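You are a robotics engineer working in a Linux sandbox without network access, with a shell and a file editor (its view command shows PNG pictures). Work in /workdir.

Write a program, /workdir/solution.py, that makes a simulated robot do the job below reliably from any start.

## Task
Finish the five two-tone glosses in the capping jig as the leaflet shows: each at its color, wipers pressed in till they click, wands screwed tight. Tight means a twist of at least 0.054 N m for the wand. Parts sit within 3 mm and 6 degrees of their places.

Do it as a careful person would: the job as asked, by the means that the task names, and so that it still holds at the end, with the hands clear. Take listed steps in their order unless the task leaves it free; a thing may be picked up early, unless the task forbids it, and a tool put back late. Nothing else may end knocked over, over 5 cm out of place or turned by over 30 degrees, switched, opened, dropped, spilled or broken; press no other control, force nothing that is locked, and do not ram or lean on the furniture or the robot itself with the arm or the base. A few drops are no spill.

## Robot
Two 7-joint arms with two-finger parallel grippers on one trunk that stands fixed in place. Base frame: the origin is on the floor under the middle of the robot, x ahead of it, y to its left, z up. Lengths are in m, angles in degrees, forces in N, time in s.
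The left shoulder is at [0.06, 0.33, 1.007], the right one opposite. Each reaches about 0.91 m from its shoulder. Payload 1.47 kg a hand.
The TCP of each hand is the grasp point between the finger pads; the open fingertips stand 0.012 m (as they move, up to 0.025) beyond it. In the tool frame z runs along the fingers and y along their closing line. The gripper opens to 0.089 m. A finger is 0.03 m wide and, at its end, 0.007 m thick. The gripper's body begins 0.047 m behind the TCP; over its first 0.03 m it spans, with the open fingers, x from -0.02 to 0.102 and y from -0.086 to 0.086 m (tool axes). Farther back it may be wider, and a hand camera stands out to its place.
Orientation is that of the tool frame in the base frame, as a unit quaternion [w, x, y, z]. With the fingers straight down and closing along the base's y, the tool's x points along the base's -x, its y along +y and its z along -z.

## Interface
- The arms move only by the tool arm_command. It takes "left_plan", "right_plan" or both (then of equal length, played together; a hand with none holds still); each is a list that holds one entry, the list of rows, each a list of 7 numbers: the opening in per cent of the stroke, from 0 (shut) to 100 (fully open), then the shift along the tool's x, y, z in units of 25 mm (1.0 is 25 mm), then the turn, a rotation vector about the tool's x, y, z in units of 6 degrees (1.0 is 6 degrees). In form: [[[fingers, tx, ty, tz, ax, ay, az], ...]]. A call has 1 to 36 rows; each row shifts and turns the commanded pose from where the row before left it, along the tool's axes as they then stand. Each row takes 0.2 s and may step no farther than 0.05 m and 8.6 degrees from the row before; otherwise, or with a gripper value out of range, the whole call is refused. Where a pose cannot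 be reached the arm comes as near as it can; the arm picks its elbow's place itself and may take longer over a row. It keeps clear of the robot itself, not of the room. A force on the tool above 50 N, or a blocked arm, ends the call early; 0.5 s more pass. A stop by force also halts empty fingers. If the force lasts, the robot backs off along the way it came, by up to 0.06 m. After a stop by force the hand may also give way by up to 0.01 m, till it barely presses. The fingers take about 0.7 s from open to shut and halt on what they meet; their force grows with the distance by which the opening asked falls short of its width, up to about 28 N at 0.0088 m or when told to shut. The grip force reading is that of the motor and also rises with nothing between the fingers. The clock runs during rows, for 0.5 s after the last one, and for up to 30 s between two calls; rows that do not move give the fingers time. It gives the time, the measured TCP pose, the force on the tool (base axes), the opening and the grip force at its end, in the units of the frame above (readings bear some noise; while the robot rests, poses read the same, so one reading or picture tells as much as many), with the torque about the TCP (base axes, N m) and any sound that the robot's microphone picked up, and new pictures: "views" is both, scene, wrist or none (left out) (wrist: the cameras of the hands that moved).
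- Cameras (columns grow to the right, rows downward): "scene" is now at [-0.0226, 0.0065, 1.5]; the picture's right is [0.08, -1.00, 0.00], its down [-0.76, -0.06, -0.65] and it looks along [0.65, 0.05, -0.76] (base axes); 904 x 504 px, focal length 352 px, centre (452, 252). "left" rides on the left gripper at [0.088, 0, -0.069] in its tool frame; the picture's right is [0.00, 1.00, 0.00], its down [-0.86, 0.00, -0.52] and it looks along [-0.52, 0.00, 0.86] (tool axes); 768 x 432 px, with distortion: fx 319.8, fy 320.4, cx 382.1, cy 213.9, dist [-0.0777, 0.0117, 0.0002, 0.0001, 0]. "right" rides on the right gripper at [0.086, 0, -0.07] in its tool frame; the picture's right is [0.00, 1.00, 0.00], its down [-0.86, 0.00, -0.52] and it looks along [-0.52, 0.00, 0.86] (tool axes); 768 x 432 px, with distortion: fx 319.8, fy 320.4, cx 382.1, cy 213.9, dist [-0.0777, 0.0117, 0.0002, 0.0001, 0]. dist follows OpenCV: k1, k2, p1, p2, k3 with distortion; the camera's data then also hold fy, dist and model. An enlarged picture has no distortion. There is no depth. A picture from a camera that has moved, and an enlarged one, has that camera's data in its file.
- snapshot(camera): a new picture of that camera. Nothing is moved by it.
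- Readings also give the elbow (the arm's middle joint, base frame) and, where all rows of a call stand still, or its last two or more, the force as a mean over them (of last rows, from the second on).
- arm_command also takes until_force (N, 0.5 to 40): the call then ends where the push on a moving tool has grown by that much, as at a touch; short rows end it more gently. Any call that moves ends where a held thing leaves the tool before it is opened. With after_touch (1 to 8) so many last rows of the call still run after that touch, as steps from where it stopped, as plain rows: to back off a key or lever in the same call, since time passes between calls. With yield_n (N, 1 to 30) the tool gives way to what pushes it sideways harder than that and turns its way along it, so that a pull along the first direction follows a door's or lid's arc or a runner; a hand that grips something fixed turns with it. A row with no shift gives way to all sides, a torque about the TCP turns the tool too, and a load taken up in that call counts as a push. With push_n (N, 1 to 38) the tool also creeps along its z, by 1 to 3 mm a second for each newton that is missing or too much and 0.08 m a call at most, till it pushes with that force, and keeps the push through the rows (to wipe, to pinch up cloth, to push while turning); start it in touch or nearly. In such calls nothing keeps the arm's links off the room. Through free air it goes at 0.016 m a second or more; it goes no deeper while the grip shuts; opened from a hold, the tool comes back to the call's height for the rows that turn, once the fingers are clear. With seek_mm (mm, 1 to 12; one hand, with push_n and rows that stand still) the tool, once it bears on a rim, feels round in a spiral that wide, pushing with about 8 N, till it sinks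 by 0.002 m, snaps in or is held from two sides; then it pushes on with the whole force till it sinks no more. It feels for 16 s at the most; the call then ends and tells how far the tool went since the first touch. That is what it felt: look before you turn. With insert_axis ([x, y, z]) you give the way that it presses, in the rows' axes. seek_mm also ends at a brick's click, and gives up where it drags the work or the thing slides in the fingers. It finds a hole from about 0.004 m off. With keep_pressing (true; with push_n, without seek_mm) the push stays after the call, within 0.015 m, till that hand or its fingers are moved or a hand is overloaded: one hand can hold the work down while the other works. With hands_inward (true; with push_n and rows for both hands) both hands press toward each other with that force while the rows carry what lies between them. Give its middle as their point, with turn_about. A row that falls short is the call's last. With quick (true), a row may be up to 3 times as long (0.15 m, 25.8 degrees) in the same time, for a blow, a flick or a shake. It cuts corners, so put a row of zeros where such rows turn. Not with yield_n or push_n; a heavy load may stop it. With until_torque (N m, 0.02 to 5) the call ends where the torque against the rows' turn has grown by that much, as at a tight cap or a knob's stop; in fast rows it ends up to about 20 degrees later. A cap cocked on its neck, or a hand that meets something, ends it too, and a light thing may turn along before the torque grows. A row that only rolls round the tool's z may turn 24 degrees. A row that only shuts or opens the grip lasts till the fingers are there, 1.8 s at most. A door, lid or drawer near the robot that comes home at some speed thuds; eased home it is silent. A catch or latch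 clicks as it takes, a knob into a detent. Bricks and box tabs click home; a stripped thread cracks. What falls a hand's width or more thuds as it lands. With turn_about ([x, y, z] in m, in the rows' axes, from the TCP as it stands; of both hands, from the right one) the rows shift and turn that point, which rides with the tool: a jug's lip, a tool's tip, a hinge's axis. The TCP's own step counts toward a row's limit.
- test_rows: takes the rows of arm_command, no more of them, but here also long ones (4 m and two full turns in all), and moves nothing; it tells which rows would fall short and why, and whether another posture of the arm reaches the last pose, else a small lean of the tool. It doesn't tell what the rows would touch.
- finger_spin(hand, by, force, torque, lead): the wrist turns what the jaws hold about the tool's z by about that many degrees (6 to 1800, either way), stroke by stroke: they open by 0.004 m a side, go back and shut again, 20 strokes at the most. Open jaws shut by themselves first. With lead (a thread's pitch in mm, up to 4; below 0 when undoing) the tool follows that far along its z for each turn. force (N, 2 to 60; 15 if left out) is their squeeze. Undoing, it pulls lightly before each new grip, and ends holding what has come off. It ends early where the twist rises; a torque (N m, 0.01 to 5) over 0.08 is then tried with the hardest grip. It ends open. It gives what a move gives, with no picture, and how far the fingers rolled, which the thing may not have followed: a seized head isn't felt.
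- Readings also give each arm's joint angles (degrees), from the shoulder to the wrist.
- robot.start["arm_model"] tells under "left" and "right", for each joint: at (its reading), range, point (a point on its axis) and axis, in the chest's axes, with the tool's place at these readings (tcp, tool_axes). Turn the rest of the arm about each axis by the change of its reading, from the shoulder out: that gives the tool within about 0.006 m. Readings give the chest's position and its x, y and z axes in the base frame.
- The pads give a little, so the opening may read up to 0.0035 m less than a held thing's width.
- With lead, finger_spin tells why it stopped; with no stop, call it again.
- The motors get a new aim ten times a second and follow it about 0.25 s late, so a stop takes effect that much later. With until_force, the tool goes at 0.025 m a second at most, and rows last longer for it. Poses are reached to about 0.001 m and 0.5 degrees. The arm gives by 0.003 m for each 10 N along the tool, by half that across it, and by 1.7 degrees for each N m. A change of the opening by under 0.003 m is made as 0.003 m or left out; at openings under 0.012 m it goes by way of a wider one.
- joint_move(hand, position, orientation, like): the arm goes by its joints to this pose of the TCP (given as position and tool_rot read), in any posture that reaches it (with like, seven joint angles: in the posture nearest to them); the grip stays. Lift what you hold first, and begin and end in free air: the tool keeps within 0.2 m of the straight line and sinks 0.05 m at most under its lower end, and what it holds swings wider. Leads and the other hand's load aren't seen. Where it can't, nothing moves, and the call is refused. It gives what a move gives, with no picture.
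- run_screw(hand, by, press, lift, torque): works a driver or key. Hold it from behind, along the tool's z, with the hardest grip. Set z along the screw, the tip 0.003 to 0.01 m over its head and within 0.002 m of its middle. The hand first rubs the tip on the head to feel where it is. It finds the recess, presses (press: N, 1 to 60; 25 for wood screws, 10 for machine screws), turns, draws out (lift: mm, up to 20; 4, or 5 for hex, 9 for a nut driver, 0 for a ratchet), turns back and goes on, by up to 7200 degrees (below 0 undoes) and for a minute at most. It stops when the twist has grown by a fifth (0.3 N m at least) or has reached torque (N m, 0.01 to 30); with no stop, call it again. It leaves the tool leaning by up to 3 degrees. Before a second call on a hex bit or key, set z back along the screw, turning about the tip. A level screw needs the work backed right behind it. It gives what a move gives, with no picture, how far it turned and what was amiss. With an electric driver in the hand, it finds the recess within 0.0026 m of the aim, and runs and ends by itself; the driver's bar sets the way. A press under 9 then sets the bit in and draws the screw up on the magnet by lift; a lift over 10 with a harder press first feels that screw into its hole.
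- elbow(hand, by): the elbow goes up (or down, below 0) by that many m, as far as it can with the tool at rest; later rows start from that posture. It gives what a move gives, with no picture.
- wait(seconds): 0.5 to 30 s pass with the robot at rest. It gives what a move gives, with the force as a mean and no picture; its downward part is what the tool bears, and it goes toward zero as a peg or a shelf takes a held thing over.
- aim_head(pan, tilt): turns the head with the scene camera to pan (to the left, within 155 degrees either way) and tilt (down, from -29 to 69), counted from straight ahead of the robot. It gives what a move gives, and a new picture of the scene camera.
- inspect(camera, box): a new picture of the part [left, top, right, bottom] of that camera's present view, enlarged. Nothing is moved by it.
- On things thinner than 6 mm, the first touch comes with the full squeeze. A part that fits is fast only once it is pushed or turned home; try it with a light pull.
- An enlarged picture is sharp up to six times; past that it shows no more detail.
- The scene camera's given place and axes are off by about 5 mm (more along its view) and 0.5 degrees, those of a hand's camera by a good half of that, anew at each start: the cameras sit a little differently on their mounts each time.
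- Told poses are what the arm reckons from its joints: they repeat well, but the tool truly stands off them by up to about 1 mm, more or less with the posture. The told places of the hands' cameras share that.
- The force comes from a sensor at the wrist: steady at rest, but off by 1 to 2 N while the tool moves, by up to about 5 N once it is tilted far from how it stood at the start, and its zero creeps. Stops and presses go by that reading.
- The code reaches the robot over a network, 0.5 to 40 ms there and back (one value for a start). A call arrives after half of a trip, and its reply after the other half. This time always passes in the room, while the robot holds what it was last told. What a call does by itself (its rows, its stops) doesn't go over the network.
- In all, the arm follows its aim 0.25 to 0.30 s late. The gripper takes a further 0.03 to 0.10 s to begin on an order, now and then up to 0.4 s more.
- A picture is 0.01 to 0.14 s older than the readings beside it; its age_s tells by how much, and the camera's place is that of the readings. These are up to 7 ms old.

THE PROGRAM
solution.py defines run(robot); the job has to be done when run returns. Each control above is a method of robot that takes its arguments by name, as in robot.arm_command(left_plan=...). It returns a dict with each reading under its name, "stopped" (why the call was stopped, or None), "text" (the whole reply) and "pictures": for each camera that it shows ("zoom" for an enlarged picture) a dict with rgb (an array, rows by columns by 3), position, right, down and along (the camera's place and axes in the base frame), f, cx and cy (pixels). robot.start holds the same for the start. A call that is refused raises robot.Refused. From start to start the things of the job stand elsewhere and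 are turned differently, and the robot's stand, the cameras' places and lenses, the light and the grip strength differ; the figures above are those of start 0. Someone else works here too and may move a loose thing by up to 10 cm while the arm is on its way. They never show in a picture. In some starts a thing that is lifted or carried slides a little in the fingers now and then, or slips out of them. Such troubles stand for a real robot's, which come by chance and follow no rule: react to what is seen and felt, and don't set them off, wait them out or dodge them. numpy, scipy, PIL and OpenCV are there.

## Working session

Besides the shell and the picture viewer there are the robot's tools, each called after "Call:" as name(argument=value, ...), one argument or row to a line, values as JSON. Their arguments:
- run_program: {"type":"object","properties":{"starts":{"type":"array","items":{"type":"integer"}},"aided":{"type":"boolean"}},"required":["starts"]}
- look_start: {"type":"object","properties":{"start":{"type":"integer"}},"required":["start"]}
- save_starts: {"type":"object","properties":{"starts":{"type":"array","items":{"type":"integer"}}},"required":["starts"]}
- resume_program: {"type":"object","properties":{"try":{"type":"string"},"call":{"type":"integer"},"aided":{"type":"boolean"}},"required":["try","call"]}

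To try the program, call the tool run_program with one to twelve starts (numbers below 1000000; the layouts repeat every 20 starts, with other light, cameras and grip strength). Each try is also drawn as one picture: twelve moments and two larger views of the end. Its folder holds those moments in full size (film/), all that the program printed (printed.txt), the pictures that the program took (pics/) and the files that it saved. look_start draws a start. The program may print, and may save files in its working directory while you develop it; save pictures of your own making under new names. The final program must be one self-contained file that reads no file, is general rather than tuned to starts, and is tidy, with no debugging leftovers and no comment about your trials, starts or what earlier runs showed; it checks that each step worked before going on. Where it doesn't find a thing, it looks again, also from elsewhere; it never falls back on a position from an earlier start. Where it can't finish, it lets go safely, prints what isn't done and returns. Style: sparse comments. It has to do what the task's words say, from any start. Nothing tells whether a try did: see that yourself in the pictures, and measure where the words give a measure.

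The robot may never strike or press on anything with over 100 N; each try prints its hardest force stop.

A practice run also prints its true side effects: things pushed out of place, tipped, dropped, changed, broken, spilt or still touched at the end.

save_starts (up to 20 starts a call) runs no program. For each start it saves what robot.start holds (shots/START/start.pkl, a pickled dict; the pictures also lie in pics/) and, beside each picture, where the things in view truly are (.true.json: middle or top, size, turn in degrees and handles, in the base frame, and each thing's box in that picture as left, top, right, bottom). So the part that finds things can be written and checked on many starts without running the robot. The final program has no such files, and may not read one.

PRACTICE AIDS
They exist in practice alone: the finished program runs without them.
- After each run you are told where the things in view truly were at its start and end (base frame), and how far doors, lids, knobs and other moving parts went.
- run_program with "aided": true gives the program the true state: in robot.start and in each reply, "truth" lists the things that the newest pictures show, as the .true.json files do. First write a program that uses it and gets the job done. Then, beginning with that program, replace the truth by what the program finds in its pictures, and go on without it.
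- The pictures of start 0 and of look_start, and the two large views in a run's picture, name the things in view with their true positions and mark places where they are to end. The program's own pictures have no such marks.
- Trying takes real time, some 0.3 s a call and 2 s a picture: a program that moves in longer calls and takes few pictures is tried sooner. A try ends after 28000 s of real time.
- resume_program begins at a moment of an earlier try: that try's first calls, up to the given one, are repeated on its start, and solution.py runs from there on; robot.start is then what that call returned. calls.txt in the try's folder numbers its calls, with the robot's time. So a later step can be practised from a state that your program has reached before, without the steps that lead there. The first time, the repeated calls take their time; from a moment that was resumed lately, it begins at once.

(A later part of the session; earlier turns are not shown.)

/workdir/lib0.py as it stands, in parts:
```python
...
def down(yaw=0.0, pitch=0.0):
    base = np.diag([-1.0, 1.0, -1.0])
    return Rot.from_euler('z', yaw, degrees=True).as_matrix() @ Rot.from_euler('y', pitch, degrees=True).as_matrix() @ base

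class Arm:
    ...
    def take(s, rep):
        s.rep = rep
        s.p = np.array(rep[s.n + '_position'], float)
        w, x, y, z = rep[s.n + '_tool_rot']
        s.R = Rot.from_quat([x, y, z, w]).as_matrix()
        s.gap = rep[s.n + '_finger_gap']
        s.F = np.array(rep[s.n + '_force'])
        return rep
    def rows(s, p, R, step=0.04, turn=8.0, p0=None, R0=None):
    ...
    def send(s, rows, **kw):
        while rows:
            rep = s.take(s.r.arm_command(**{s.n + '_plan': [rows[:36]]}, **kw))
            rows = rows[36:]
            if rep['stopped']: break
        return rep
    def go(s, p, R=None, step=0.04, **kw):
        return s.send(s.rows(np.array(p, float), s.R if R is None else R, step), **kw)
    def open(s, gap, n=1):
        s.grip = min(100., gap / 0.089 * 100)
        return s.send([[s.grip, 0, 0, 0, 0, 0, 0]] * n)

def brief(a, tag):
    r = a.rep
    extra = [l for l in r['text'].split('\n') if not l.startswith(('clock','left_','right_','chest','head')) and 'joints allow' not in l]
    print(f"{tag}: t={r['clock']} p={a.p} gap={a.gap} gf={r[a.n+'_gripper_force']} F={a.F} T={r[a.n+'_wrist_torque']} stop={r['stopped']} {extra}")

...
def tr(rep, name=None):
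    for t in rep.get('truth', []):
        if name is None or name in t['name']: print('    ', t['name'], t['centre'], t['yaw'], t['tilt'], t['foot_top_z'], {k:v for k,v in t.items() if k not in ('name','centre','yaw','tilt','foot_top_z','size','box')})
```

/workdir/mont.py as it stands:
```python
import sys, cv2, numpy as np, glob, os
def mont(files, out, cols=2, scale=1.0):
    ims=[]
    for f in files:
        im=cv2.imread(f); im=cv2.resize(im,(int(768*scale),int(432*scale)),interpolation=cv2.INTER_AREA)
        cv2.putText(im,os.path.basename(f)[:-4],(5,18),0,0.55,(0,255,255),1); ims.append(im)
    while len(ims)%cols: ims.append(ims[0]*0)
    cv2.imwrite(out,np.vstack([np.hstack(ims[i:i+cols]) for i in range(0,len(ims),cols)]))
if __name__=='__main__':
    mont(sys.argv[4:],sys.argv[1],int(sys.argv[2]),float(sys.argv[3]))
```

View /workdir/v/a.png

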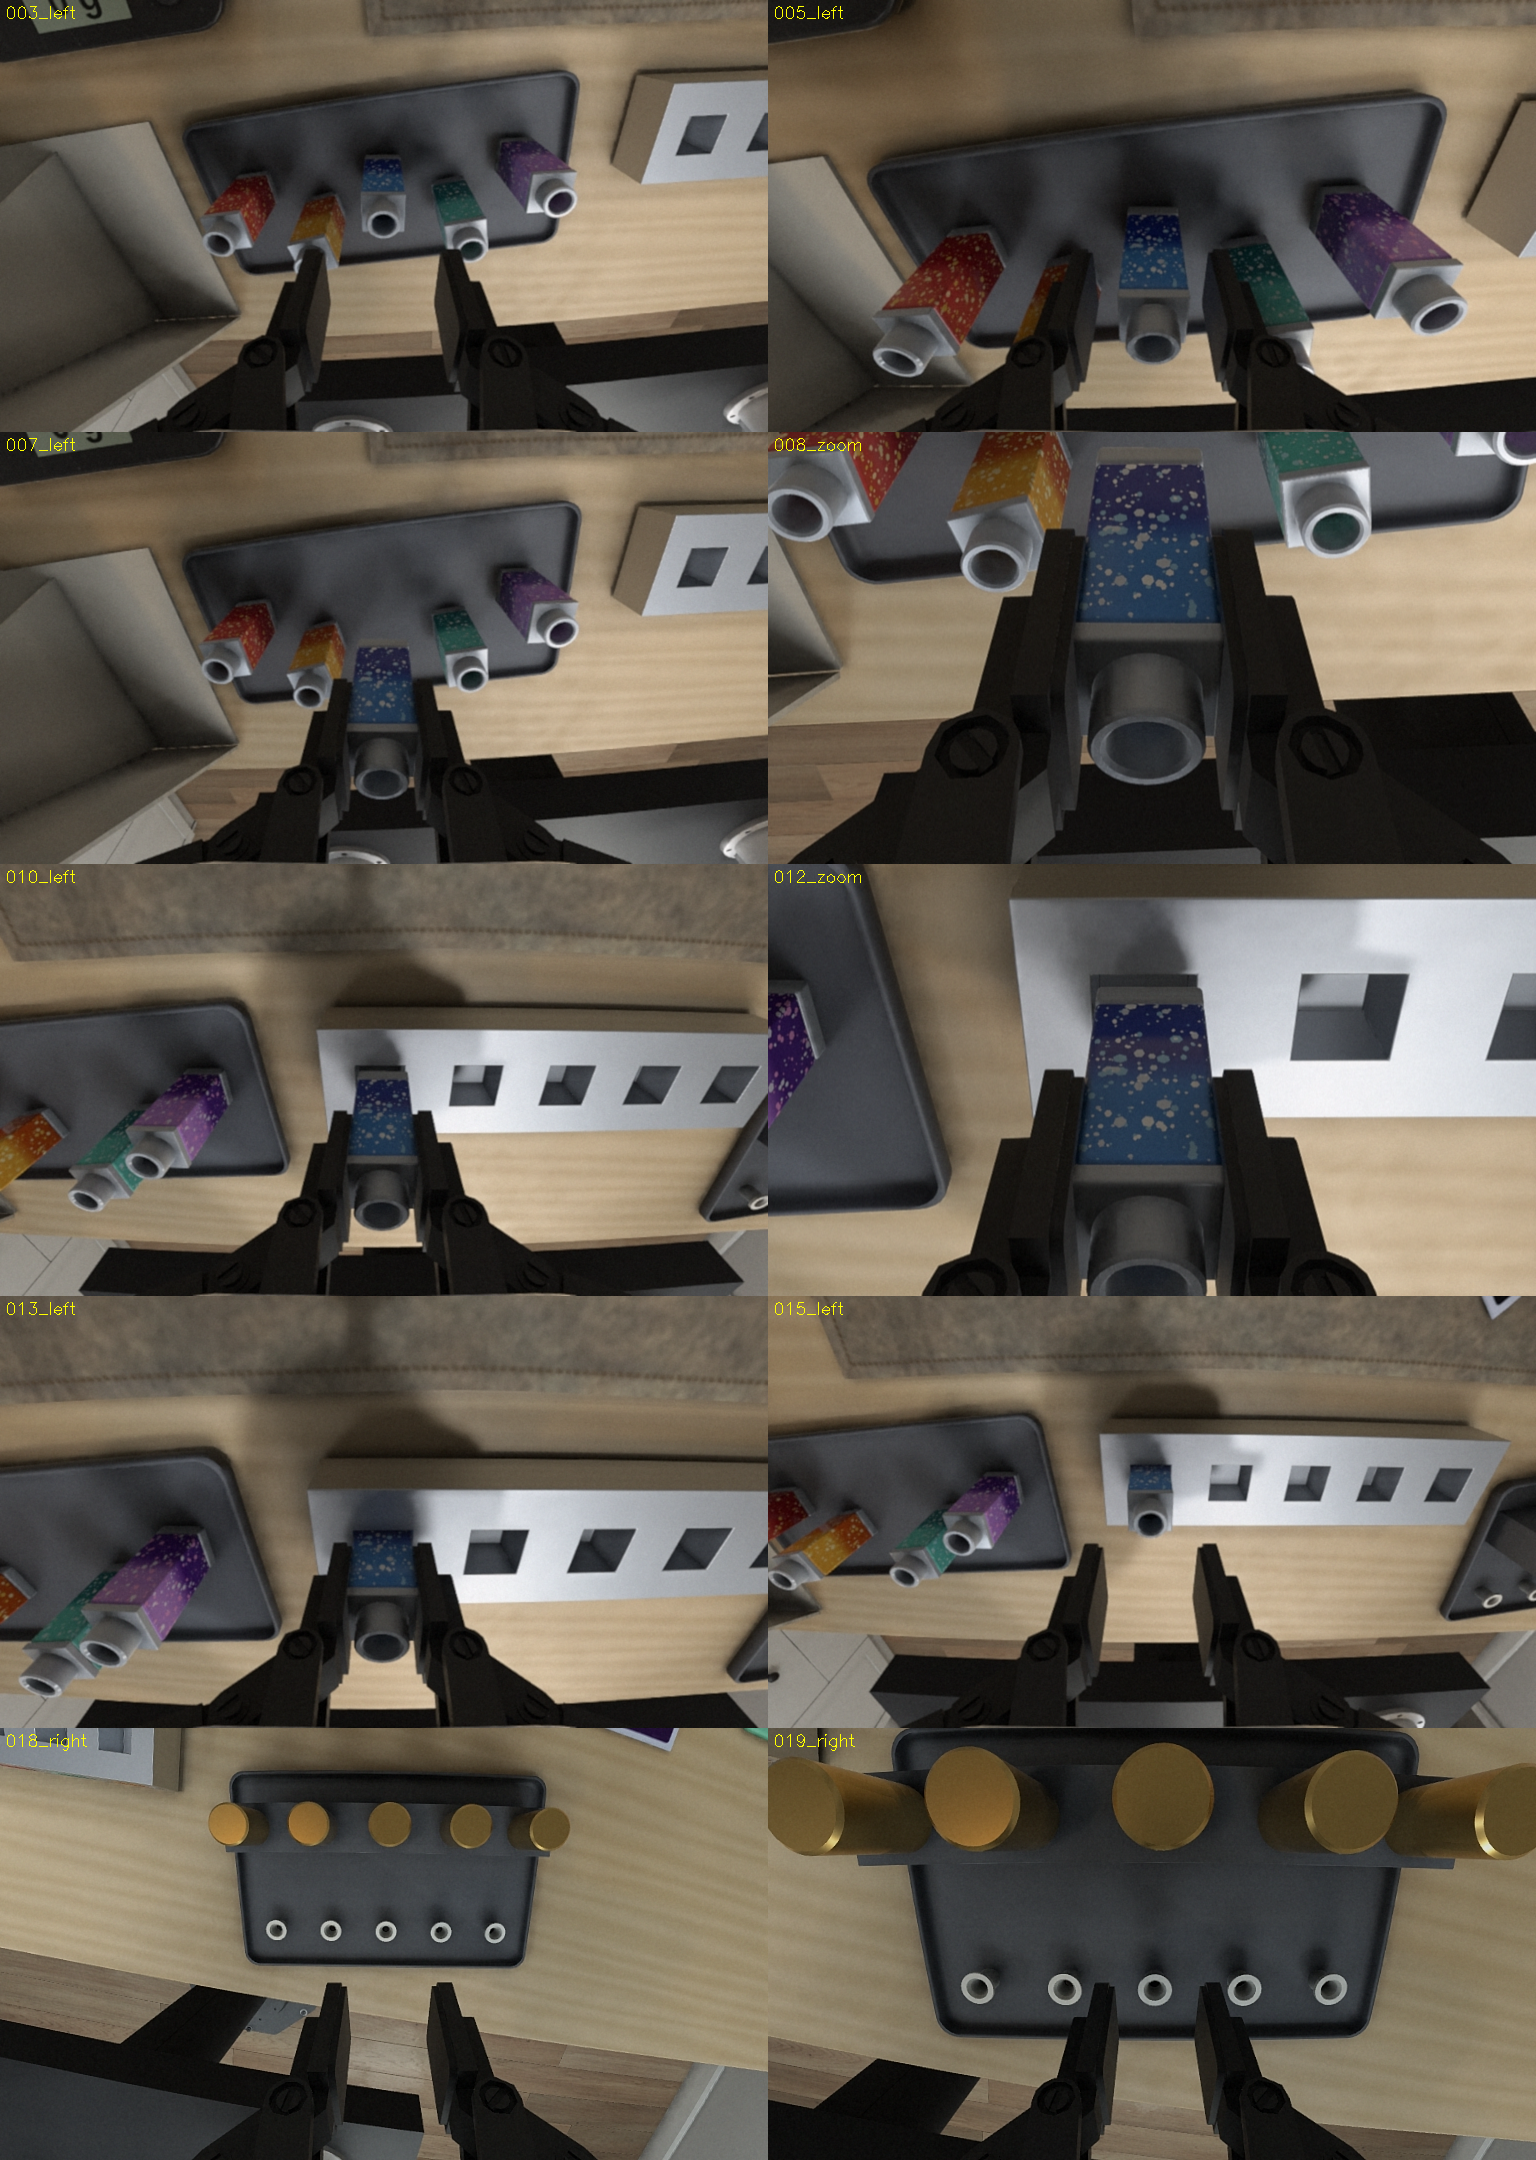

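```bash
cd /workdir; python3 - <<'EOF'
s=open('lib0.py').read()
s=s.replace("""    def go(s, p, R=None, step=0.04, **kw):
        return s.send(s.rows(np.array(p, float), s.R if R is None else R, step), **kw)""","""    def go(s, p, R=None, step=0.04, rest=2, **kw):
        return s.send(s.rows(np.array(p, float), s.R if R is None else R, step) + [[s.grip, 0, 0, 0, 0, 0, 0]] * rest, **kw)""")
open('lib0.py','w').write(s)
EOF
cat lib0.py > solution.py; cat >> solution.py <<'EOF'
def run(robot):
    L, R = Arm(robot, 'left'), Arm(robot, 'right')
    L.grip = 40; R.grip = 35
    R.go([0.411, -0.369, 0.93], down(180)); brief(R, 'a')
    R.go([0.43, -0.10, 0.93], down(180)); brief(R, 'a')
    R.go([0.43, -0.10, 0.80], down(180)); brief(R, 'a')
    for i in range(3):
        R.take(robot.wait(seconds=0.5)); brief(R, 'wait'); print(R.rep['right_tool_rot'])
    for i in range(3):
        R.go([0.43, -0.10, 0.80], down(180)); brief(R, 'corr'); print(R.rep['right_tool_rot'])
    for dx in (0.0003, 0.0006, 0.0, 0.002):
        R.go([0.43+dx, -0.10+dx, 0.80], down(180)); brief(R, f'small {dx}')
    for gap in (0.0, 0.016, 0.024, 0.032, 0.05, 0.089):
        R.open(gap)
        R.go([0.43, -0.10, 0.79], down(180))
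        R.go([0.43, -0.10, 0.765], down(180), step=0.002, rest=0, until_force=2); brief(R, f'touch {gap}')
        R.go([0.43, -0.10, 0.80], down(180))
    R.open(0.028)
    R.go([0.43, -0.10, 0.90], down(180))
    R.go([0.411, -0.369, 0.90], down(190, 15))
    Rw = down(190, 15)
    w = np.array([0.411, -0.369, 0.779])
    g = w - Rw[:, 2] * 0.0205
    R.go(g + [0, 0, 0.02], Rw)
    R.go(g, Rw, views='wrist'); brief(R, 'at wiper')
    R.open(0.012); brief(R, 'grip')
    r = R.go(g + [0, 0, 0.1], Rw, views='wrist'); brief(R, 'up'); tr(r, 'wiper')
    robot.inspect(camera='right', box=[304,220,464,330])
    Rw = down(200, 15)
    t = np.array([0.525, 0.05, 0.841]) - Rw[:, 2] * 0.0205
    R.go(t + [0, 0, 0.04], Rw)
    r = R.go(t + [0, 0, 0.02], Rw, views='wrist'); brief(R, 'over'); tr(r, 'wiper')
    robot.inspect(camera='right', box=[284,180,484,330])
    r = R.go(t + [0, 0, 0.0], Rw, step=0.002, rest=0, until_force=3, views='wrist'); brief(R, 'in'); tr(r, 'wiper')
    robot.inspect(camera='right', box=[284,180,484,330])
    R.open(0.028)
    r = R.go(t + [0, 0, 0.04], Rw, views='wrist'); brief(R, 'up'); tr(r, 'wiper')
    robot.inspect(camera='right', box=[304,150,464,260])
EOF
```

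```text
(no output)
```

Call:
resume_program(
  try="004_start7",
  call=16,
  aided=true,
)

```text
start 7: the program ran to its end; ended at 87 s after 53 calls; force stops 0; side effects: none; picture: runs/005_start7/film.png
truly, at the start (base frame, m): glitter gloss barrel middle [0.502, 0.25, 0.799], turned -94.0 degrees; glitter gloss barrel middle [0.508, 0.158, 0.799], turned -90.0 degrees; glitter gloss barrel middle [0.497, 0.341, 0.799], turned -86.0 degrees; glitter gloss barrel middle [0.481, 0.202, 0.799], turned -82.0 degrees; glitter gloss barrel middle [0.476, 0.294, 0.799], turned -78.0 degrees; wiper middle [0.396, -0.278, 0.772], turned -80.0 degrees; wand middle [0.475, -0.265, 0.809], turned -80.0 degrees; wiper middle [0.404, -0.324, 0.772], turned -80.0 degrees; wand middle [0.482, -0.31, 0.809], turned -80.0 degrees; wiper middle [0.411, -0.369, 0.772], turned -80.0 degrees; wand middle [0.49, -0.356, 0.809], turned -80.0 degrees; wiper middle [0.419, -0.414, 0.772], turned -80.0 degrees; wand middle [0.498, -0.401, 0.809], turned -80.0 degrees; wiper middle [0.426, -0.46, 0.772], turned -80.0 degrees; wand middle [0.505, -0.447, 0.809], turned -80.0 degrees; filled tube tray middle [0.49, 0.249, 0.766], turned -86.0 degrees
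truly, at the end (base frame, m): glitter gloss barrel middle [0.525, 0.05, 0.805], turned -90.0 degrees; glitter gloss barrel middle [0.508, 0.158, 0.799], turned -90.0 degrees; glitter gloss barrel middle [0.497, 0.341, 0.799], turned -86.0 degrees; glitter gloss barrel middle [0.481, 0.202, 0.799], turned -83.0 degrees; glitter gloss barrel middle [0.476, 0.294, 0.799], turned -78.0 degrees; wiper middle [0.396, -0.277, 0.772], turned -81.0 degrees; wand middle [0.475, -0.265, 0.809], turned -81.0 degrees; wiper middle [0.403, -0.323, 0.772], turned -81.0 degrees; wand middle [0.482, -0.31, 0.809], turned -81.0 degrees; wiper middle [0.525, 0.05, 0.836], turned -70.0 degrees; wand middle [0.49, -0.356, 0.809], turned -81.0 degrees; wiper middle [0.418, -0.414, 0.772], turned -81.0 degrees; wand middle [0.497, -0.401, 0.809], turned -81.0 degrees; wiper middle [0.426, -0.459, 0.772], turned -81.0 degrees; wand middle [0.505, -0.446, 0.809], turned -81.0 degrees; capping jig middle [0.525, -0.05, 0.777], turned -90.0 degrees
stopped in row 11 (right hand): the force on the tool changed by as much as was asked; the commanded pose now lies on the row's line, as far along as the tool got ["stopped in row 11 (right hand): the force on the tool changed by as much as was asked; the commanded pose now lies on the row's line, as far along as the tool got"]
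at wiper: t=75.5 p=[ 0.4054 -0.3696  0.7994] gap=0.0276 gf=0.1 F=[-0.1  0.   0. ] T=[0.01, -0.01, -0.02] stop=None []
grip: t=76.4 p=[ 0.4056 -0.3696  0.799 ] gap=0.0172 gf=16.1 F=[-0.5  0.   1.6] T=[0.0, 0.0, -0.02] stop=None []
up: t=78.0 p=[ 0.4059 -0.3703  0.8989] gap=0.0172 gf=16.5 F=[ 0.   0.1 -0.1] T=[-0.02, 0.02, -0.01] stop=None []
     wiper [0.396, -0.277, 0.772] -81.0 0 [0.764, 0.78] {}
     wiper [0.403, -0.323, 0.772] -81.0 0 [0.764, 0.78] {}
     wiper [0.411, -0.37, 0.872] -81.0 1 [0.864, 0.88] {}
     wiper [0.418, -0.414, 0.772] -81.0 0 [0.764, 0.78] {}
     wiper [0.426, -0.459, 0.772] -81.0 0 [0.764, 0.78] {}
over: t=82.3 p=[0.5201 0.0471 0.8802] gap=0.0172 gf=16.6 F=[ 0.   0.1 -0.1] T=[-0.03, 0.01, -0.02] stop=None []
     wiper [0.396, -0.277, 0.772] -81.0 0 [0.764, 0.78] {}
     wiper [0.403, -0.323, 0.772] -81.0 0 [0.764, 0.78] {}
     wiper [0.526, 0.049, 0.853] -71.0 1 [0.845, 0.862] {}
     wiper [0.418, -0.414, 0.772] -81.0 0 [0.764, 0.78] {}
     wiper [0.426, -0.459, 0.772] -81.0 0 [0.764, 0.78] {}
in: t=84.9 p=[0.5204 0.0489 0.8647] gap=0.0172 gf=16.5 F=[-0.3  0.   0.5] T=[-0.03, 0.01, -0.03] stop=stopped in row 10 (right hand): the force on the tool changed by as much as was asked; the commanded pose now lies on the row's line, as far along as the tool got ["stopped in row 10 (right hand): the force on the tool changed by as much as was asked; the commanded pose now lies on the row's line, as far along as the tool got"]
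     wiper [0.396, -0.277, 0.772] -81.0 0 [0.764, 0.78] {}
     wiper [0.403, -0.323, 0.772] -81.0 0 [0.764, 0.78] {}
     wiper [0.526, 0.051, 0.838] -71.0 1 [0.83, 0.846] {}
     wiper [0.418, -0.414, 0.772] -81.0 0 [0.764, 0.78] {}
     wiper [0.426, -0.459, 0.772] -81.0 0 [0.764, 0.78] {}
up: t=87.0 p=[0.5197 0.048  0.901 ] gap=0.0284 gf=0.0 F=[0.  0.  0.1] T=[-0.02, 0.01, -0.02] stop=None []
     wiper [0.396, -0.277, 0.772] -81.0 0 [0.764, 0.78] {}
     wiper [0.403, -0.323, 0.772] -81.0 0 [0.764, 0.78] {}
     wiper [0.525, 0.05, 0.836] -70.0 0 [0.828, 0.844] {}
     wiper [0.418, -0.414, 0.772] -81.0 0 [0.764, 0.78] {}
     wiper [0.426, -0.459, 0.772] -81.0 0 [0.764, 0.78] {}
```

```bash
cd /workdir/runs/005_start7; cut -c1-130 printed.txt | head -32; python3 /workdir/mont.py /workdir/v/a.png 2 1 $(ls pics/*.png | tail -9); tail -5 calls.txt
```

```text
a: t=22.9 p=[ 0.4105 -0.3689  0.9296] gap=0.0308 gf=0.0 F=[ 0.   0.  -0.3] T=[-0.01, 0.01, -0.01] stop=None []
a: t=25.2 p=[ 0.4297 -0.0999  0.9304] gap=0.0308 gf=0.1 F=[ 0.1  0.  -0.2] T=[0.0, 0.03, 0.0] stop=None []
a: t=27.0 p=[ 0.4294 -0.1001  0.7996] gap=0.0308 gf=0.1 F=[ 0.  -0.1  0.1] T=[0.01, 0.01, 0.0] stop=None []
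wait: t=28.0 p=[ 0.4295 -0.1001  0.7997] gap=0.0308 gf=0.0 F=[-0.1  0.  -0.1] T=[0.01, -0.02, 0.0] stop=None []
[-0.004, 1.0, 0.003, -0.001]
wait: t=29.0 p=[ 0.4295 -0.1001  0.7997] gap=0.0308 gf=0.1 F=[-0.1 -0.1 -0.1] T=[0.01, -0.01, -0.01] stop=None []
[-0.004, 1.0, 0.003, -0.001]
wait: t=30.0 p=[ 0.4295 -0.1001  0.7997] gap=0.0308 gf=0.2 F=[-0.2 -0.2  0. ] T=[0.03, -0.03, -0.01] stop=None []
[-0.004, 1.0, 0.003, -0.001]
corr: t=31.1 p=[ 0.4304 -0.0996  0.8   ] gap=0.0308 gf=0.2 F=[ 0.   0.  -0.1] T=[0.0, 0.01, -0.01] stop=None []
[0.003, 1.0, -0.001, -0.002]
corr: t=32.3 p=[ 0.4297 -0.1004  0.8003] gap=0.0308 gf=0.1 F=[ 0.   0.  -0.1] T=[-0.01, 0.0, -0.01] stop=None []
[0.0, 1.0, -0.001, 0.002]
corr: t=33.4 p=[ 0.4305 -0.0996  0.8003] gap=0.0308 gf=0.1 F=[-0.1  0.1 -0.1] T=[-0.01, 0.0, 0.0] stop=None []
[0.0, 1.0, -0.001, 0.002]
small 0.0003: t=34.5 p=[ 0.4297 -0.0999  0.7998] gap=0.0308 gf=0.1 F=[ 0.  -0.2 -0.3] T=[0.03, 0.01, -0.01] stop=None []
small 0.0006: t=35.7 p=[ 0.4307 -0.0992  0.8   ] gap=0.0308 gf=0.1 F=[-0.1 -0.3 -0.2] T=[0.03, 0.0, -0.01] stop=None []
small 0.0: t=36.8 p=[ 0.4304 -0.1008  0.8   ] gap=0.0308 gf=0.0 F=[ 0.1  0.  -0.3] T=[0.0, 0.02, 0.0] stop=None []
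small 0.002: t=37.9 p=[ 0.4315 -0.0975  0.8   ] gap=0.0308 gf=0.1 F=[ 0.  -0.1 -0.2] T=[0.01, 0.01, -0.01] stop=None []
touch 0.0: t=41.7 p=[ 0.4304 -0.1005  0.7844] gap=0.0 gf=22.3 F=[-0.1  0.   0.4] T=[-0.01, 0.01, -0.01] stop=stopped in row 5 (rig
touch 0.016: t=46.2 p=[ 0.4312 -0.1     0.7853] gap=0.016 gf=0.0 F=[-0.2 -0.1  0.3] T=[0.0, -0.01, 0.0] stop=stopped in row 4 (rig
touch 0.024: t=50.9 p=[ 0.43   -0.0998  0.7852] gap=0.0239 gf=0.1 F=[0.  0.  0.3] T=[-0.01, 0.01, -0.01] stop=stopped in row 5 (ri
touch 0.032: t=55.4 p=[ 0.4305 -0.1     0.7851] gap=0.0321 gf=0.0 F=[ 0.  -0.1  0.1] T=[0.02, 0.0, -0.01] stop=stopped in row 4 (r
touch 0.05: t=60.2 p=[ 0.4298 -0.1001  0.783 ] gap=0.05 gf=0.1 F=[0.  0.  0.2] T=[-0.03, -0.02, -0.01] stop=stopped in row 5 (righ
touch 0.089: t=66.4 p=[ 0.4298 -0.0996  0.7722] gap=0.0888 gf=0.0 F=[-0.1 -0.3  0.5] T=[0.04, 0.01, 0.01] stop=stopped in row 11 (
at wiper: t=75.5 p=[ 0.4054 -0.3696  0.7994] gap=0.0276 gf=0.1 F=[-0.1  0.   0. ] T=[0.01, -0.01, -0.02] stop=None []
grip: t=76.4 p=[ 0.4056 -0.3696  0.799 ] gap=0.0172 gf=16.1 F=[-0.5  0.   1.6] T=[0.0, 0.0, -0.02] stop=None []
up: t=78.0 p=[ 0.4059 -0.3703  0.8989] gap=0.0172 gf=16.5 F=[ 0.   0.1 -0.1] T=[-0.02, 0.02, -0.01] stop=None []
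     wiper [0.396, -0.277, 0.772] -81.0 0 [0.764, 0.78] {}
     wiper [0.403, -0.323, 0.772] -81.0 0 [0.764, 0.78] {}
     wiper [0.411, -0.37, 0.872] -81.0 1 [0.864, 0.88] {}
     wiper [0.418, -0.414, 0.772] -81.0 0 [0.764, 0.78] {}
65 84.9 s arm_command
66 84.9 s inspect
67 85.8 s arm_command
68 87.0 s arm_command
69 87.0 s inspect
```

View /workdir/v/a.png

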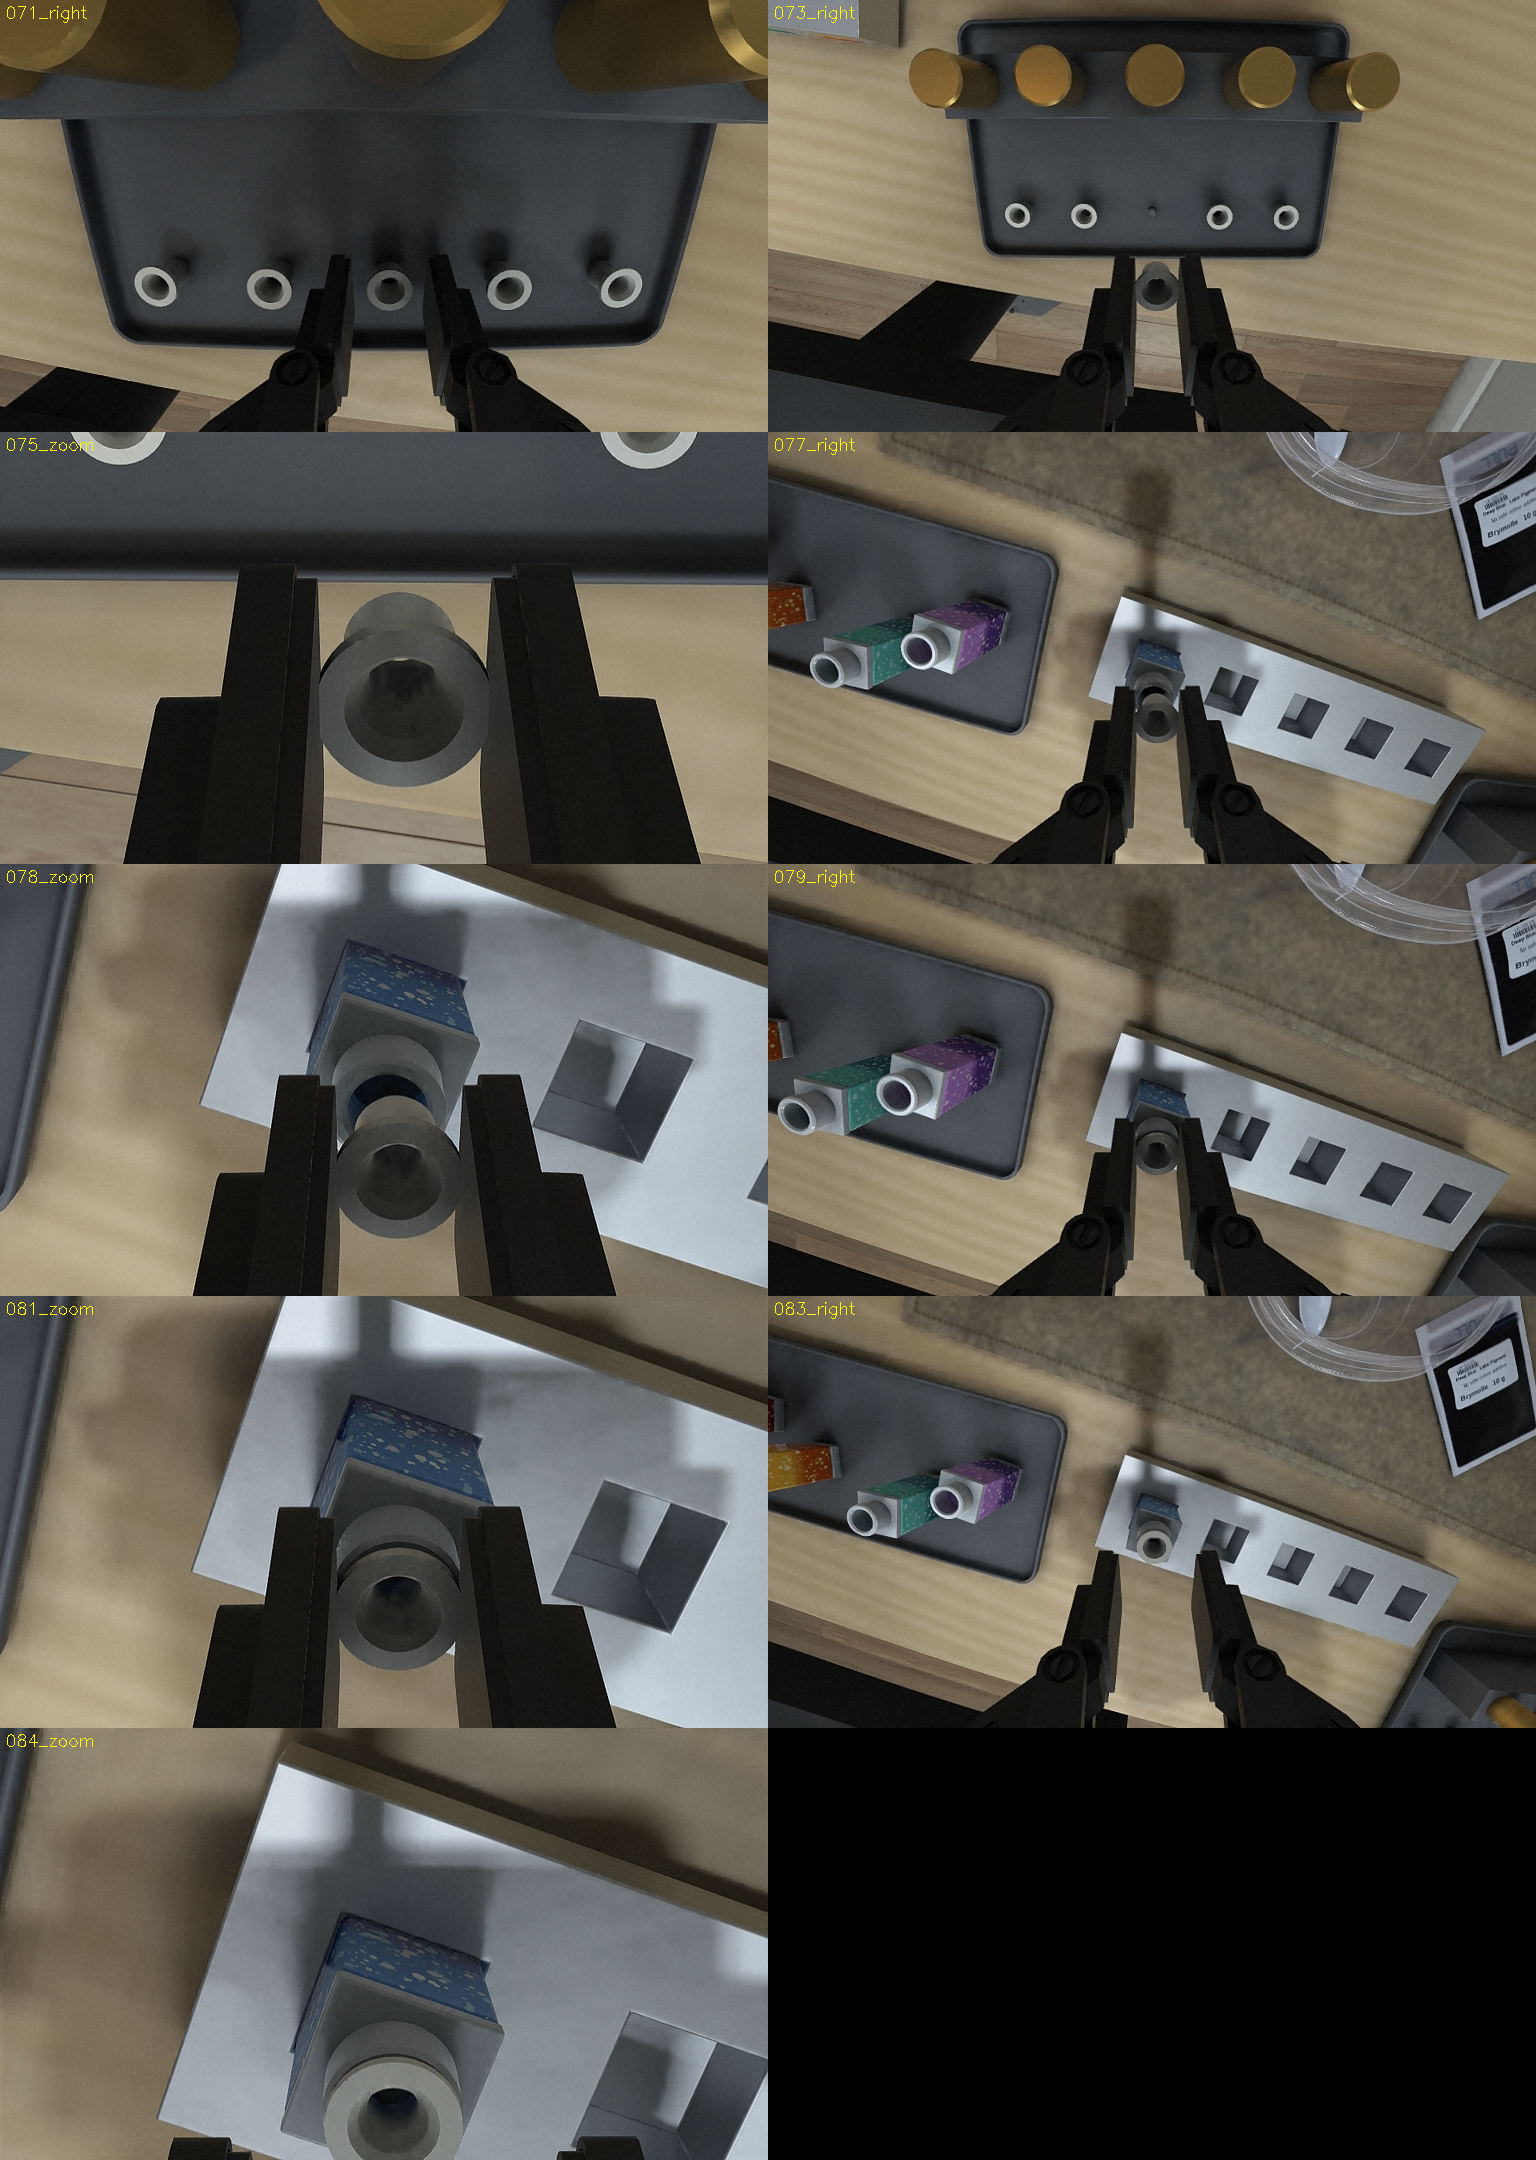

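```bash
cd /workdir; cat lib0.py > solution.py; cat >> solution.py <<'EOF'
def run(robot):
    L, R = Arm(robot, 'left'), Arm(robot, 'right')
    L.grip = 40; R.grip = 31
    n = np.array([0.525, 0.05, 0.844])
    R.go(n + [0, 0, 0.06], down(200)); R.open(0.0)
    R.go(n + [0, 0, 0.028], down(200), views='wrist'); brief(R, 'over')
    for i in range(14):
        R.send([[0, 0, 0, 0.001 / 0.025, 0, 0, 0]] + [[0] * 7] * 2); brief(R, f'press {i}')
        if R.F[2] > 32: break
    r = R.go(n + [0, 0, 0.06], down(200), views='wrist'); tr(r, 'wiper')
    R.open(0.034)
    r = robot.inspect(camera='right', box=[304,150,464,260])
    Rw = down(190)
    w = np.array([0.49, -0.356, 0.85])
    R.go([0.525, 0.0, 0.95], Rw)
    R.go(w + [0, 0, 0.1], Rw)
    R.go(w + [0, 0, 0.04], Rw, views='wrist')
    R.go(w + [0, 0, 0.0], Rw, views='wrist'); brief(R, 'at wand')
    R.open(0.018); brief(R, 'grip')
    r = R.go(w + [0, 0, 0.1], Rw, views='wrist'); brief(R, 'up'); tr(r, 'wand')
    robot.inspect(camera='right', box=[254,150,514,350])
    Rw = down(200)
    R.go([0.525, 0.05, 0.95], Rw)
    r = R.go([0.525, 0.05, 0.935], Rw, views='wrist'); brief(R, 'over'); tr(r, 'wand')
    robot.inspect(camera='right', box=[284,120,484,270])
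    r = R.go([0.525, 0.05, 0.85], Rw, step=0.004, rest=0, until_force=3, views='wrist'); brief(R, 'in'); tr(r, 'wand')
EOF
```

```text
(no output)
```

Call:
resume_program(
  try="005_start7",
  call=69,
  aided=true,
)

```text
start 7: the program ran to its end; ended at 127 s after 31 calls; force stops 0; side effects: wand is still touched; picture: runs/006_start7/film.png
truly, at the start (base frame, m): glitter gloss barrel middle [0.502, 0.25, 0.799], turned -94.0 degrees; glitter gloss barrel middle [0.508, 0.158, 0.799], turned -90.0 degrees; glitter gloss barrel middle [0.497, 0.341, 0.799], turned -86.0 degrees; glitter gloss barrel middle [0.481, 0.202, 0.799], turned -82.0 degrees; glitter gloss barrel middle [0.476, 0.294, 0.799], turned -78.0 degrees; wiper middle [0.396, -0.278, 0.772], turned -80.0 degrees; wand middle [0.475, -0.265, 0.809], turned -80.0 degrees; wiper middle [0.404, -0.324, 0.772], turned -80.0 degrees; wand middle [0.482, -0.31, 0.809], turned -80.0 degrees; wiper middle [0.411, -0.369, 0.772], turned -80.0 degrees; wand middle [0.49, -0.356, 0.809], turned -80.0 degrees; wiper middle [0.419, -0.414, 0.772], turned -80.0 degrees; wand middle [0.498, -0.401, 0.809], turned -80.0 degrees; wiper middle [0.426, -0.46, 0.772], turned -80.0 degrees; wand middle [0.505, -0.447, 0.809], turned -80.0 degrees; filled tube tray middle [0.49, 0.249, 0.766], turned -86.0 degrees
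truly, at the end (base frame, m): glitter gloss barrel middle [0.525, 0.05, 0.806], turned -90.0 degrees; glitter gloss barrel middle [0.508, 0.158, 0.799], turned -90.0 degrees; glitter gloss barrel middle [0.497, 0.341, 0.799], turned -86.0 degrees; glitter gloss barrel middle [0.481, 0.202, 0.799], turned -83.0 degrees; glitter gloss barrel middle [0.476, 0.294, 0.799], turned -78.0 degrees; wiper middle [0.396, -0.277, 0.772], turned -81.0 degrees; wand middle [0.475, -0.265, 0.809], turned -81.0 degrees; wiper middle [0.403, -0.323, 0.772], turned -81.0 degrees; wand middle [0.482, -0.31, 0.809], turned -81.0 degrees; wiper middle [0.525, 0.051, 0.836], turned -96.0 degrees; wand middle [0.525, 0.05, 0.83], turned -70.0 degrees; wiper middle [0.418, -0.414, 0.772], turned -81.0 degrees; wand middle [0.497, -0.401, 0.809], turned -81.0 degrees; wiper middle [0.426, -0.459, 0.772], turned -81.0 degrees; wand middle [0.505, -0.446, 0.809], turned -81.0 degrees; capping jig middle [0.525, -0.05, 0.777], turned -90.0 degrees
f=21.7 F=[-2.2 -1.7 10.9] T=[-0.09, 0.08, 0.0] stop=None []
press 11: t=104.3 p=[0.5258 0.0511 0.8682] gap=0.0 gf=22.2 F=[-2.8 -2.3 12.3] T=[-0.11, 0.11, 0.0] stop=None []
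press 12: t=105.5 p=[0.5259 0.0512 0.8682] gap=0.0 gf=21.8 F=[-3.4 -2.8 14. ] T=[-0.12, 0.13, 0.0] stop=None []
press 13: t=106.6 p=[0.526  0.0513 0.8682] gap=0.0 gf=22.2 F=[-4.  -3.3 15.4] T=[-0.14, 0.16, 0.0] stop=None []
     wiper [0.396, -0.277, 0.772] -81.0 0 [0.764, 0.78] {}
     wiper [0.403, -0.323, 0.772] -81.0 0 [0.764, 0.78] {}
     wiper [0.525, 0.05, 0.836] -96.0 0 [0.828, 0.844] {}
     wiper [0.418, -0.414, 0.772] -81.0 0 [0.764, 0.78] {}
     wiper [0.426, -0.459, 0.772] -81.0 0 [0.764, 0.78] {}
at wand: t=115.7 p=[ 0.4901 -0.3559  0.8501] gap=0.034 gf=0.1 F=[0.  0.1 0.3] T=[-0.02, 0.01, -0.01] stop=None []
grip: t=116.8 p=[ 0.4901 -0.3559  0.8501] gap=0.0239 gf=21.9 F=[-0.1  0.2  0.4] T=[-0.03, -0.01, -0.01] stop=None []
up: t=118.4 p=[ 0.4899 -0.3565  0.95  ] gap=0.0239 gf=21.8 F=[-0.1  0.1  0. ] T=[-0.01, 0.0, -0.01] stop=None []
     wand [0.475, -0.265, 0.809] -81.0 0 [0.767, 0.85] {}
     wand [0.482, -0.31, 0.809] -81.0 0 [0.767, 0.85] {}
     wand [0.49, -0.357, 0.908] -81.0 0 [0.867, 0.95] {}
     wand [0.497, -0.401, 0.809] -81.0 0 [0.767, 0.85] {}
     wand [0.505, -0.446, 0.809] -81.0 0 [0.767, 0.85] {}
     wand tray [0.455, -0.361, 0.787] -81.0 0 [0.76, 0.814] {}
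over: t=122.7 p=[0.525  0.0504 0.9348] gap=0.0239 gf=22.1 F=[-0.1  0.2  0.1] T=[-0.04, -0.01, -0.01] stop=None []
     wand [0.475, -0.265, 0.809] -81.0 0 [0.767, 0.85] {}
     wand [0.482, -0.31, 0.809] -81.0 0 [0.767, 0.85] {}
     wand [0.525, 0.05, 0.893] -70.0 0 [0.852, 0.935] {}
     wand [0.497, -0.401, 0.809] -81.0 0 [0.767, 0.85] {}
     wand [0.505, -0.446, 0.809] -81.0 0 [0.767, 0.85] {}
in: t=126.9 p=[0.5255 0.0505 0.8712] gap=0.0239 gf=21.7 F=[0. 0. 1.] T=[-0.03, 0.0, -0.01] stop=stopped in row 18 (right hand): the force on the tool changed by as much as was asked; the commanded pose now lies on the row's line, as far along as the tool got ["stopped in row 18 (right hand): the force on the tool changed by as much as was asked; the commanded pose now lies on the row's line, as far along as the tool got"]
     wand [0.475, -0.265, 0.809] -81.0 0 [0.767, 0.85] {}
     wand [0.482, -0.31, 0.809] -81.0 0 [0.767, 0.85] {}
     wand [0.525, 0.05, 0.83] -70.0 0 [0.788, 0.871] {}
     wand [0.497, -0.401, 0.809] -81.0 0 [0.767, 0.85] {}
     wand [0.505, -0.446, 0.809] -81.0 0 [0.767, 0.85] {}
```

```bash
cd /workdir/runs/006_start7; cut -c1-230 printed.txt ; python3 /workdir/mont.py /workdir/v/a.png 2 1 $(ls pics/*.png | tail -10); tail -3 calls.txt
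```

```text
over: t=90.7 p=[0.5252 0.0503 0.8717] gap=0.0 gf=21.9 F=[0.  0.  0.1] T=[0.01, 0.0, 0.0] stop=None []
press 0: t=91.9 p=[0.5251 0.0505 0.8706] gap=0.0 gf=22.3 F=[ 0.  -0.1  0.2] T=[0.03, 0.0, -0.01] stop=None []
press 1: t=93.0 p=[0.5252 0.0502 0.8695] gap=0.0 gf=22.5 F=[-0.2  0.   0.2] T=[0.0, -0.03, 0.0] stop=None []
press 2: t=94.1 p=[0.5251 0.0504 0.8686] gap=0.0 gf=22.0 F=[0.  0.1 0.4] T=[-0.01, 0.0, 0.0] stop=None []
press 3: t=95.3 p=[0.5252 0.0505 0.8685] gap=0.0 gf=22.6 F=[-0.2  0.   2.2] T=[-0.02, -0.02, 0.0] stop=None []
press 4: t=96.4 p=[0.5254 0.0507 0.8684] gap=0.0 gf=22.1 F=[-0.3 -0.1  3.9] T=[-0.05, 0.01, 0.0] stop=None []
press 5: t=97.5 p=[0.5256 0.0509 0.8685] gap=0.0 gf=21.7 F=[-0.8 -0.6  5.4] T=[-0.04, 0.04, 0.0] stop=None []
press 6: t=98.7 p=[0.5255 0.0508 0.8684] gap=0.0 gf=21.3 F=[-0.5 -0.5  6.3] T=[-0.04, 0.03, 0.0] stop=None []
press 7: t=99.8 p=[0.5255 0.0508 0.8684] gap=0.0 gf=22.0 F=[-0.7 -0.5  6.5] T=[-0.05, 0.02, 0.0] stop=None []
press 8: t=100.9 p=[0.5255 0.0508 0.8684] gap=0.0 gf=22.1 F=[-1.  -0.8  7.9] T=[-0.05, 0.04, -0.01] stop=None []
press 9: t=102.1 p=[0.5256 0.0509 0.8683] gap=0.0 gf=21.9 F=[-1.5 -1.4  9.4] T=[-0.06, 0.07, -0.01] stop=None []
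press 10: t=103.2 p=[0.5257 0.051  0.8683] gap=0.0 gf=21.7 F=[-2.2 -1.7 10.9] T=[-0.09, 0.08, 0.0] stop=None []
press 11: t=104.3 p=[0.5258 0.0511 0.8682] gap=0.0 gf=22.2 F=[-2.8 -2.3 12.3] T=[-0.11, 0.11, 0.0] stop=None []
press 12: t=105.5 p=[0.5259 0.0512 0.8682] gap=0.0 gf=21.8 F=[-3.4 -2.8 14. ] T=[-0.12, 0.13, 0.0] stop=None []
press 13: t=106.6 p=[0.526  0.0513 0.8682] gap=0.0 gf=22.2 F=[-4.  -3.3 15.4] T=[-0.14, 0.16, 0.0] stop=None []
     wiper [0.396, -0.277, 0.772] -81.0 0 [0.764, 0.78] {}
     wiper [0.403, -0.323, 0.772] -81.0 0 [0.764, 0.78] {}
     wiper [0.525, 0.05, 0.836] -96.0 0 [0.828, 0.844] {}
     wiper [0.418, -0.414, 0.772] -81.0 0 [0.764, 0.78] {}
     wiper [0.426, -0.459, 0.772] -81.0 0 [0.764, 0.78] {}
at wand: t=115.7 p=[ 0.4901 -0.3559  0.8501] gap=0.034 gf=0.1 F=[0.  0.1 0.3] T=[-0.02, 0.01, -0.01] stop=None []
grip: t=116.8 p=[ 0.4901 -0.3559  0.8501] gap=0.0239 gf=21.9 F=[-0.1  0.2  0.4] T=[-0.03, -0.01, -0.01] stop=None []
up: t=118.4 p=[ 0.4899 -0.3565  0.95  ] gap=0.0239 gf=21.8 F=[-0.1  0.1  0. ] T=[-0.01, 0.0, -0.01] stop=None []
     wand [0.475, -0.265, 0.809] -81.0 0 [0.767, 0.85] {}
     wand [0.482, -0.31, 0.809] -81.0 0 [0.767, 0.85] {}
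     wand [0.49, -0.357, 0.908] -81.0 0 [0.867, 0.95] {}
     wand [0.497, -0.401, 0.809] -81.0 0 [0.767, 0.85] {}
     wand [0.505, -0.446, 0.809] -81.0 0 [0.767, 0.85] {}
     wand tray [0.455, -0.361, 0.787] -81.0 0 [0.76, 0.814] {}
over: t=122.7 p=[0.525  0.0504 0.9348] gap=0.0239 gf=22.1 F=[-0.1  0.2  0.1] T=[-0.04, -0.01, -0.01] stop=None []
     wand [0.475, -0.265, 0.809] -81.0 0 [0.767, 0.85] {}
     wand [0.482, -0.31, 0.809] -81.0 0 [0.767, 0.85] {}
     wand [0.525, 0.05, 0.893] -70.0 0 [0.852, 0.935] {}
     wand [0.497, -0.401, 0.809] -81.0 0 [0.767, 0.85] {}
     wand [0.505, -0.446, 0.809] -81.0 0 [0.767, 0.85] {}
in: t=126.9 p=[0.5255 0.0505 0.8712] gap=0.0239 gf=21.7 F=[0. 0. 1.] T=[-0.03, 0.0, -0.01] stop=stopped in row 18 (right hand): the force on the tool changed by as much as was asked; the commanded pose now lies on the row's line, 
     wand [0.475, -0.265, 0.809] -81.0 0 [0.767, 0.85] {}
     wand [0.482, -0.31, 0.809] -81.0 0 [0.767, 0.85] {}
     wand [0.525, 0.05, 0.83] -70.0 0 [0.788, 0.871] {}
     wand [0.497, -0.401, 0.809] -81.0 0 [0.767, 0.85] {}
     wand [0.505, -0.446, 0.809] -81.0 0 [0.767, 0.85] {}
98 122.7 s arm_command
99 122.7 s inspect
100 126.9 s arm_command
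```

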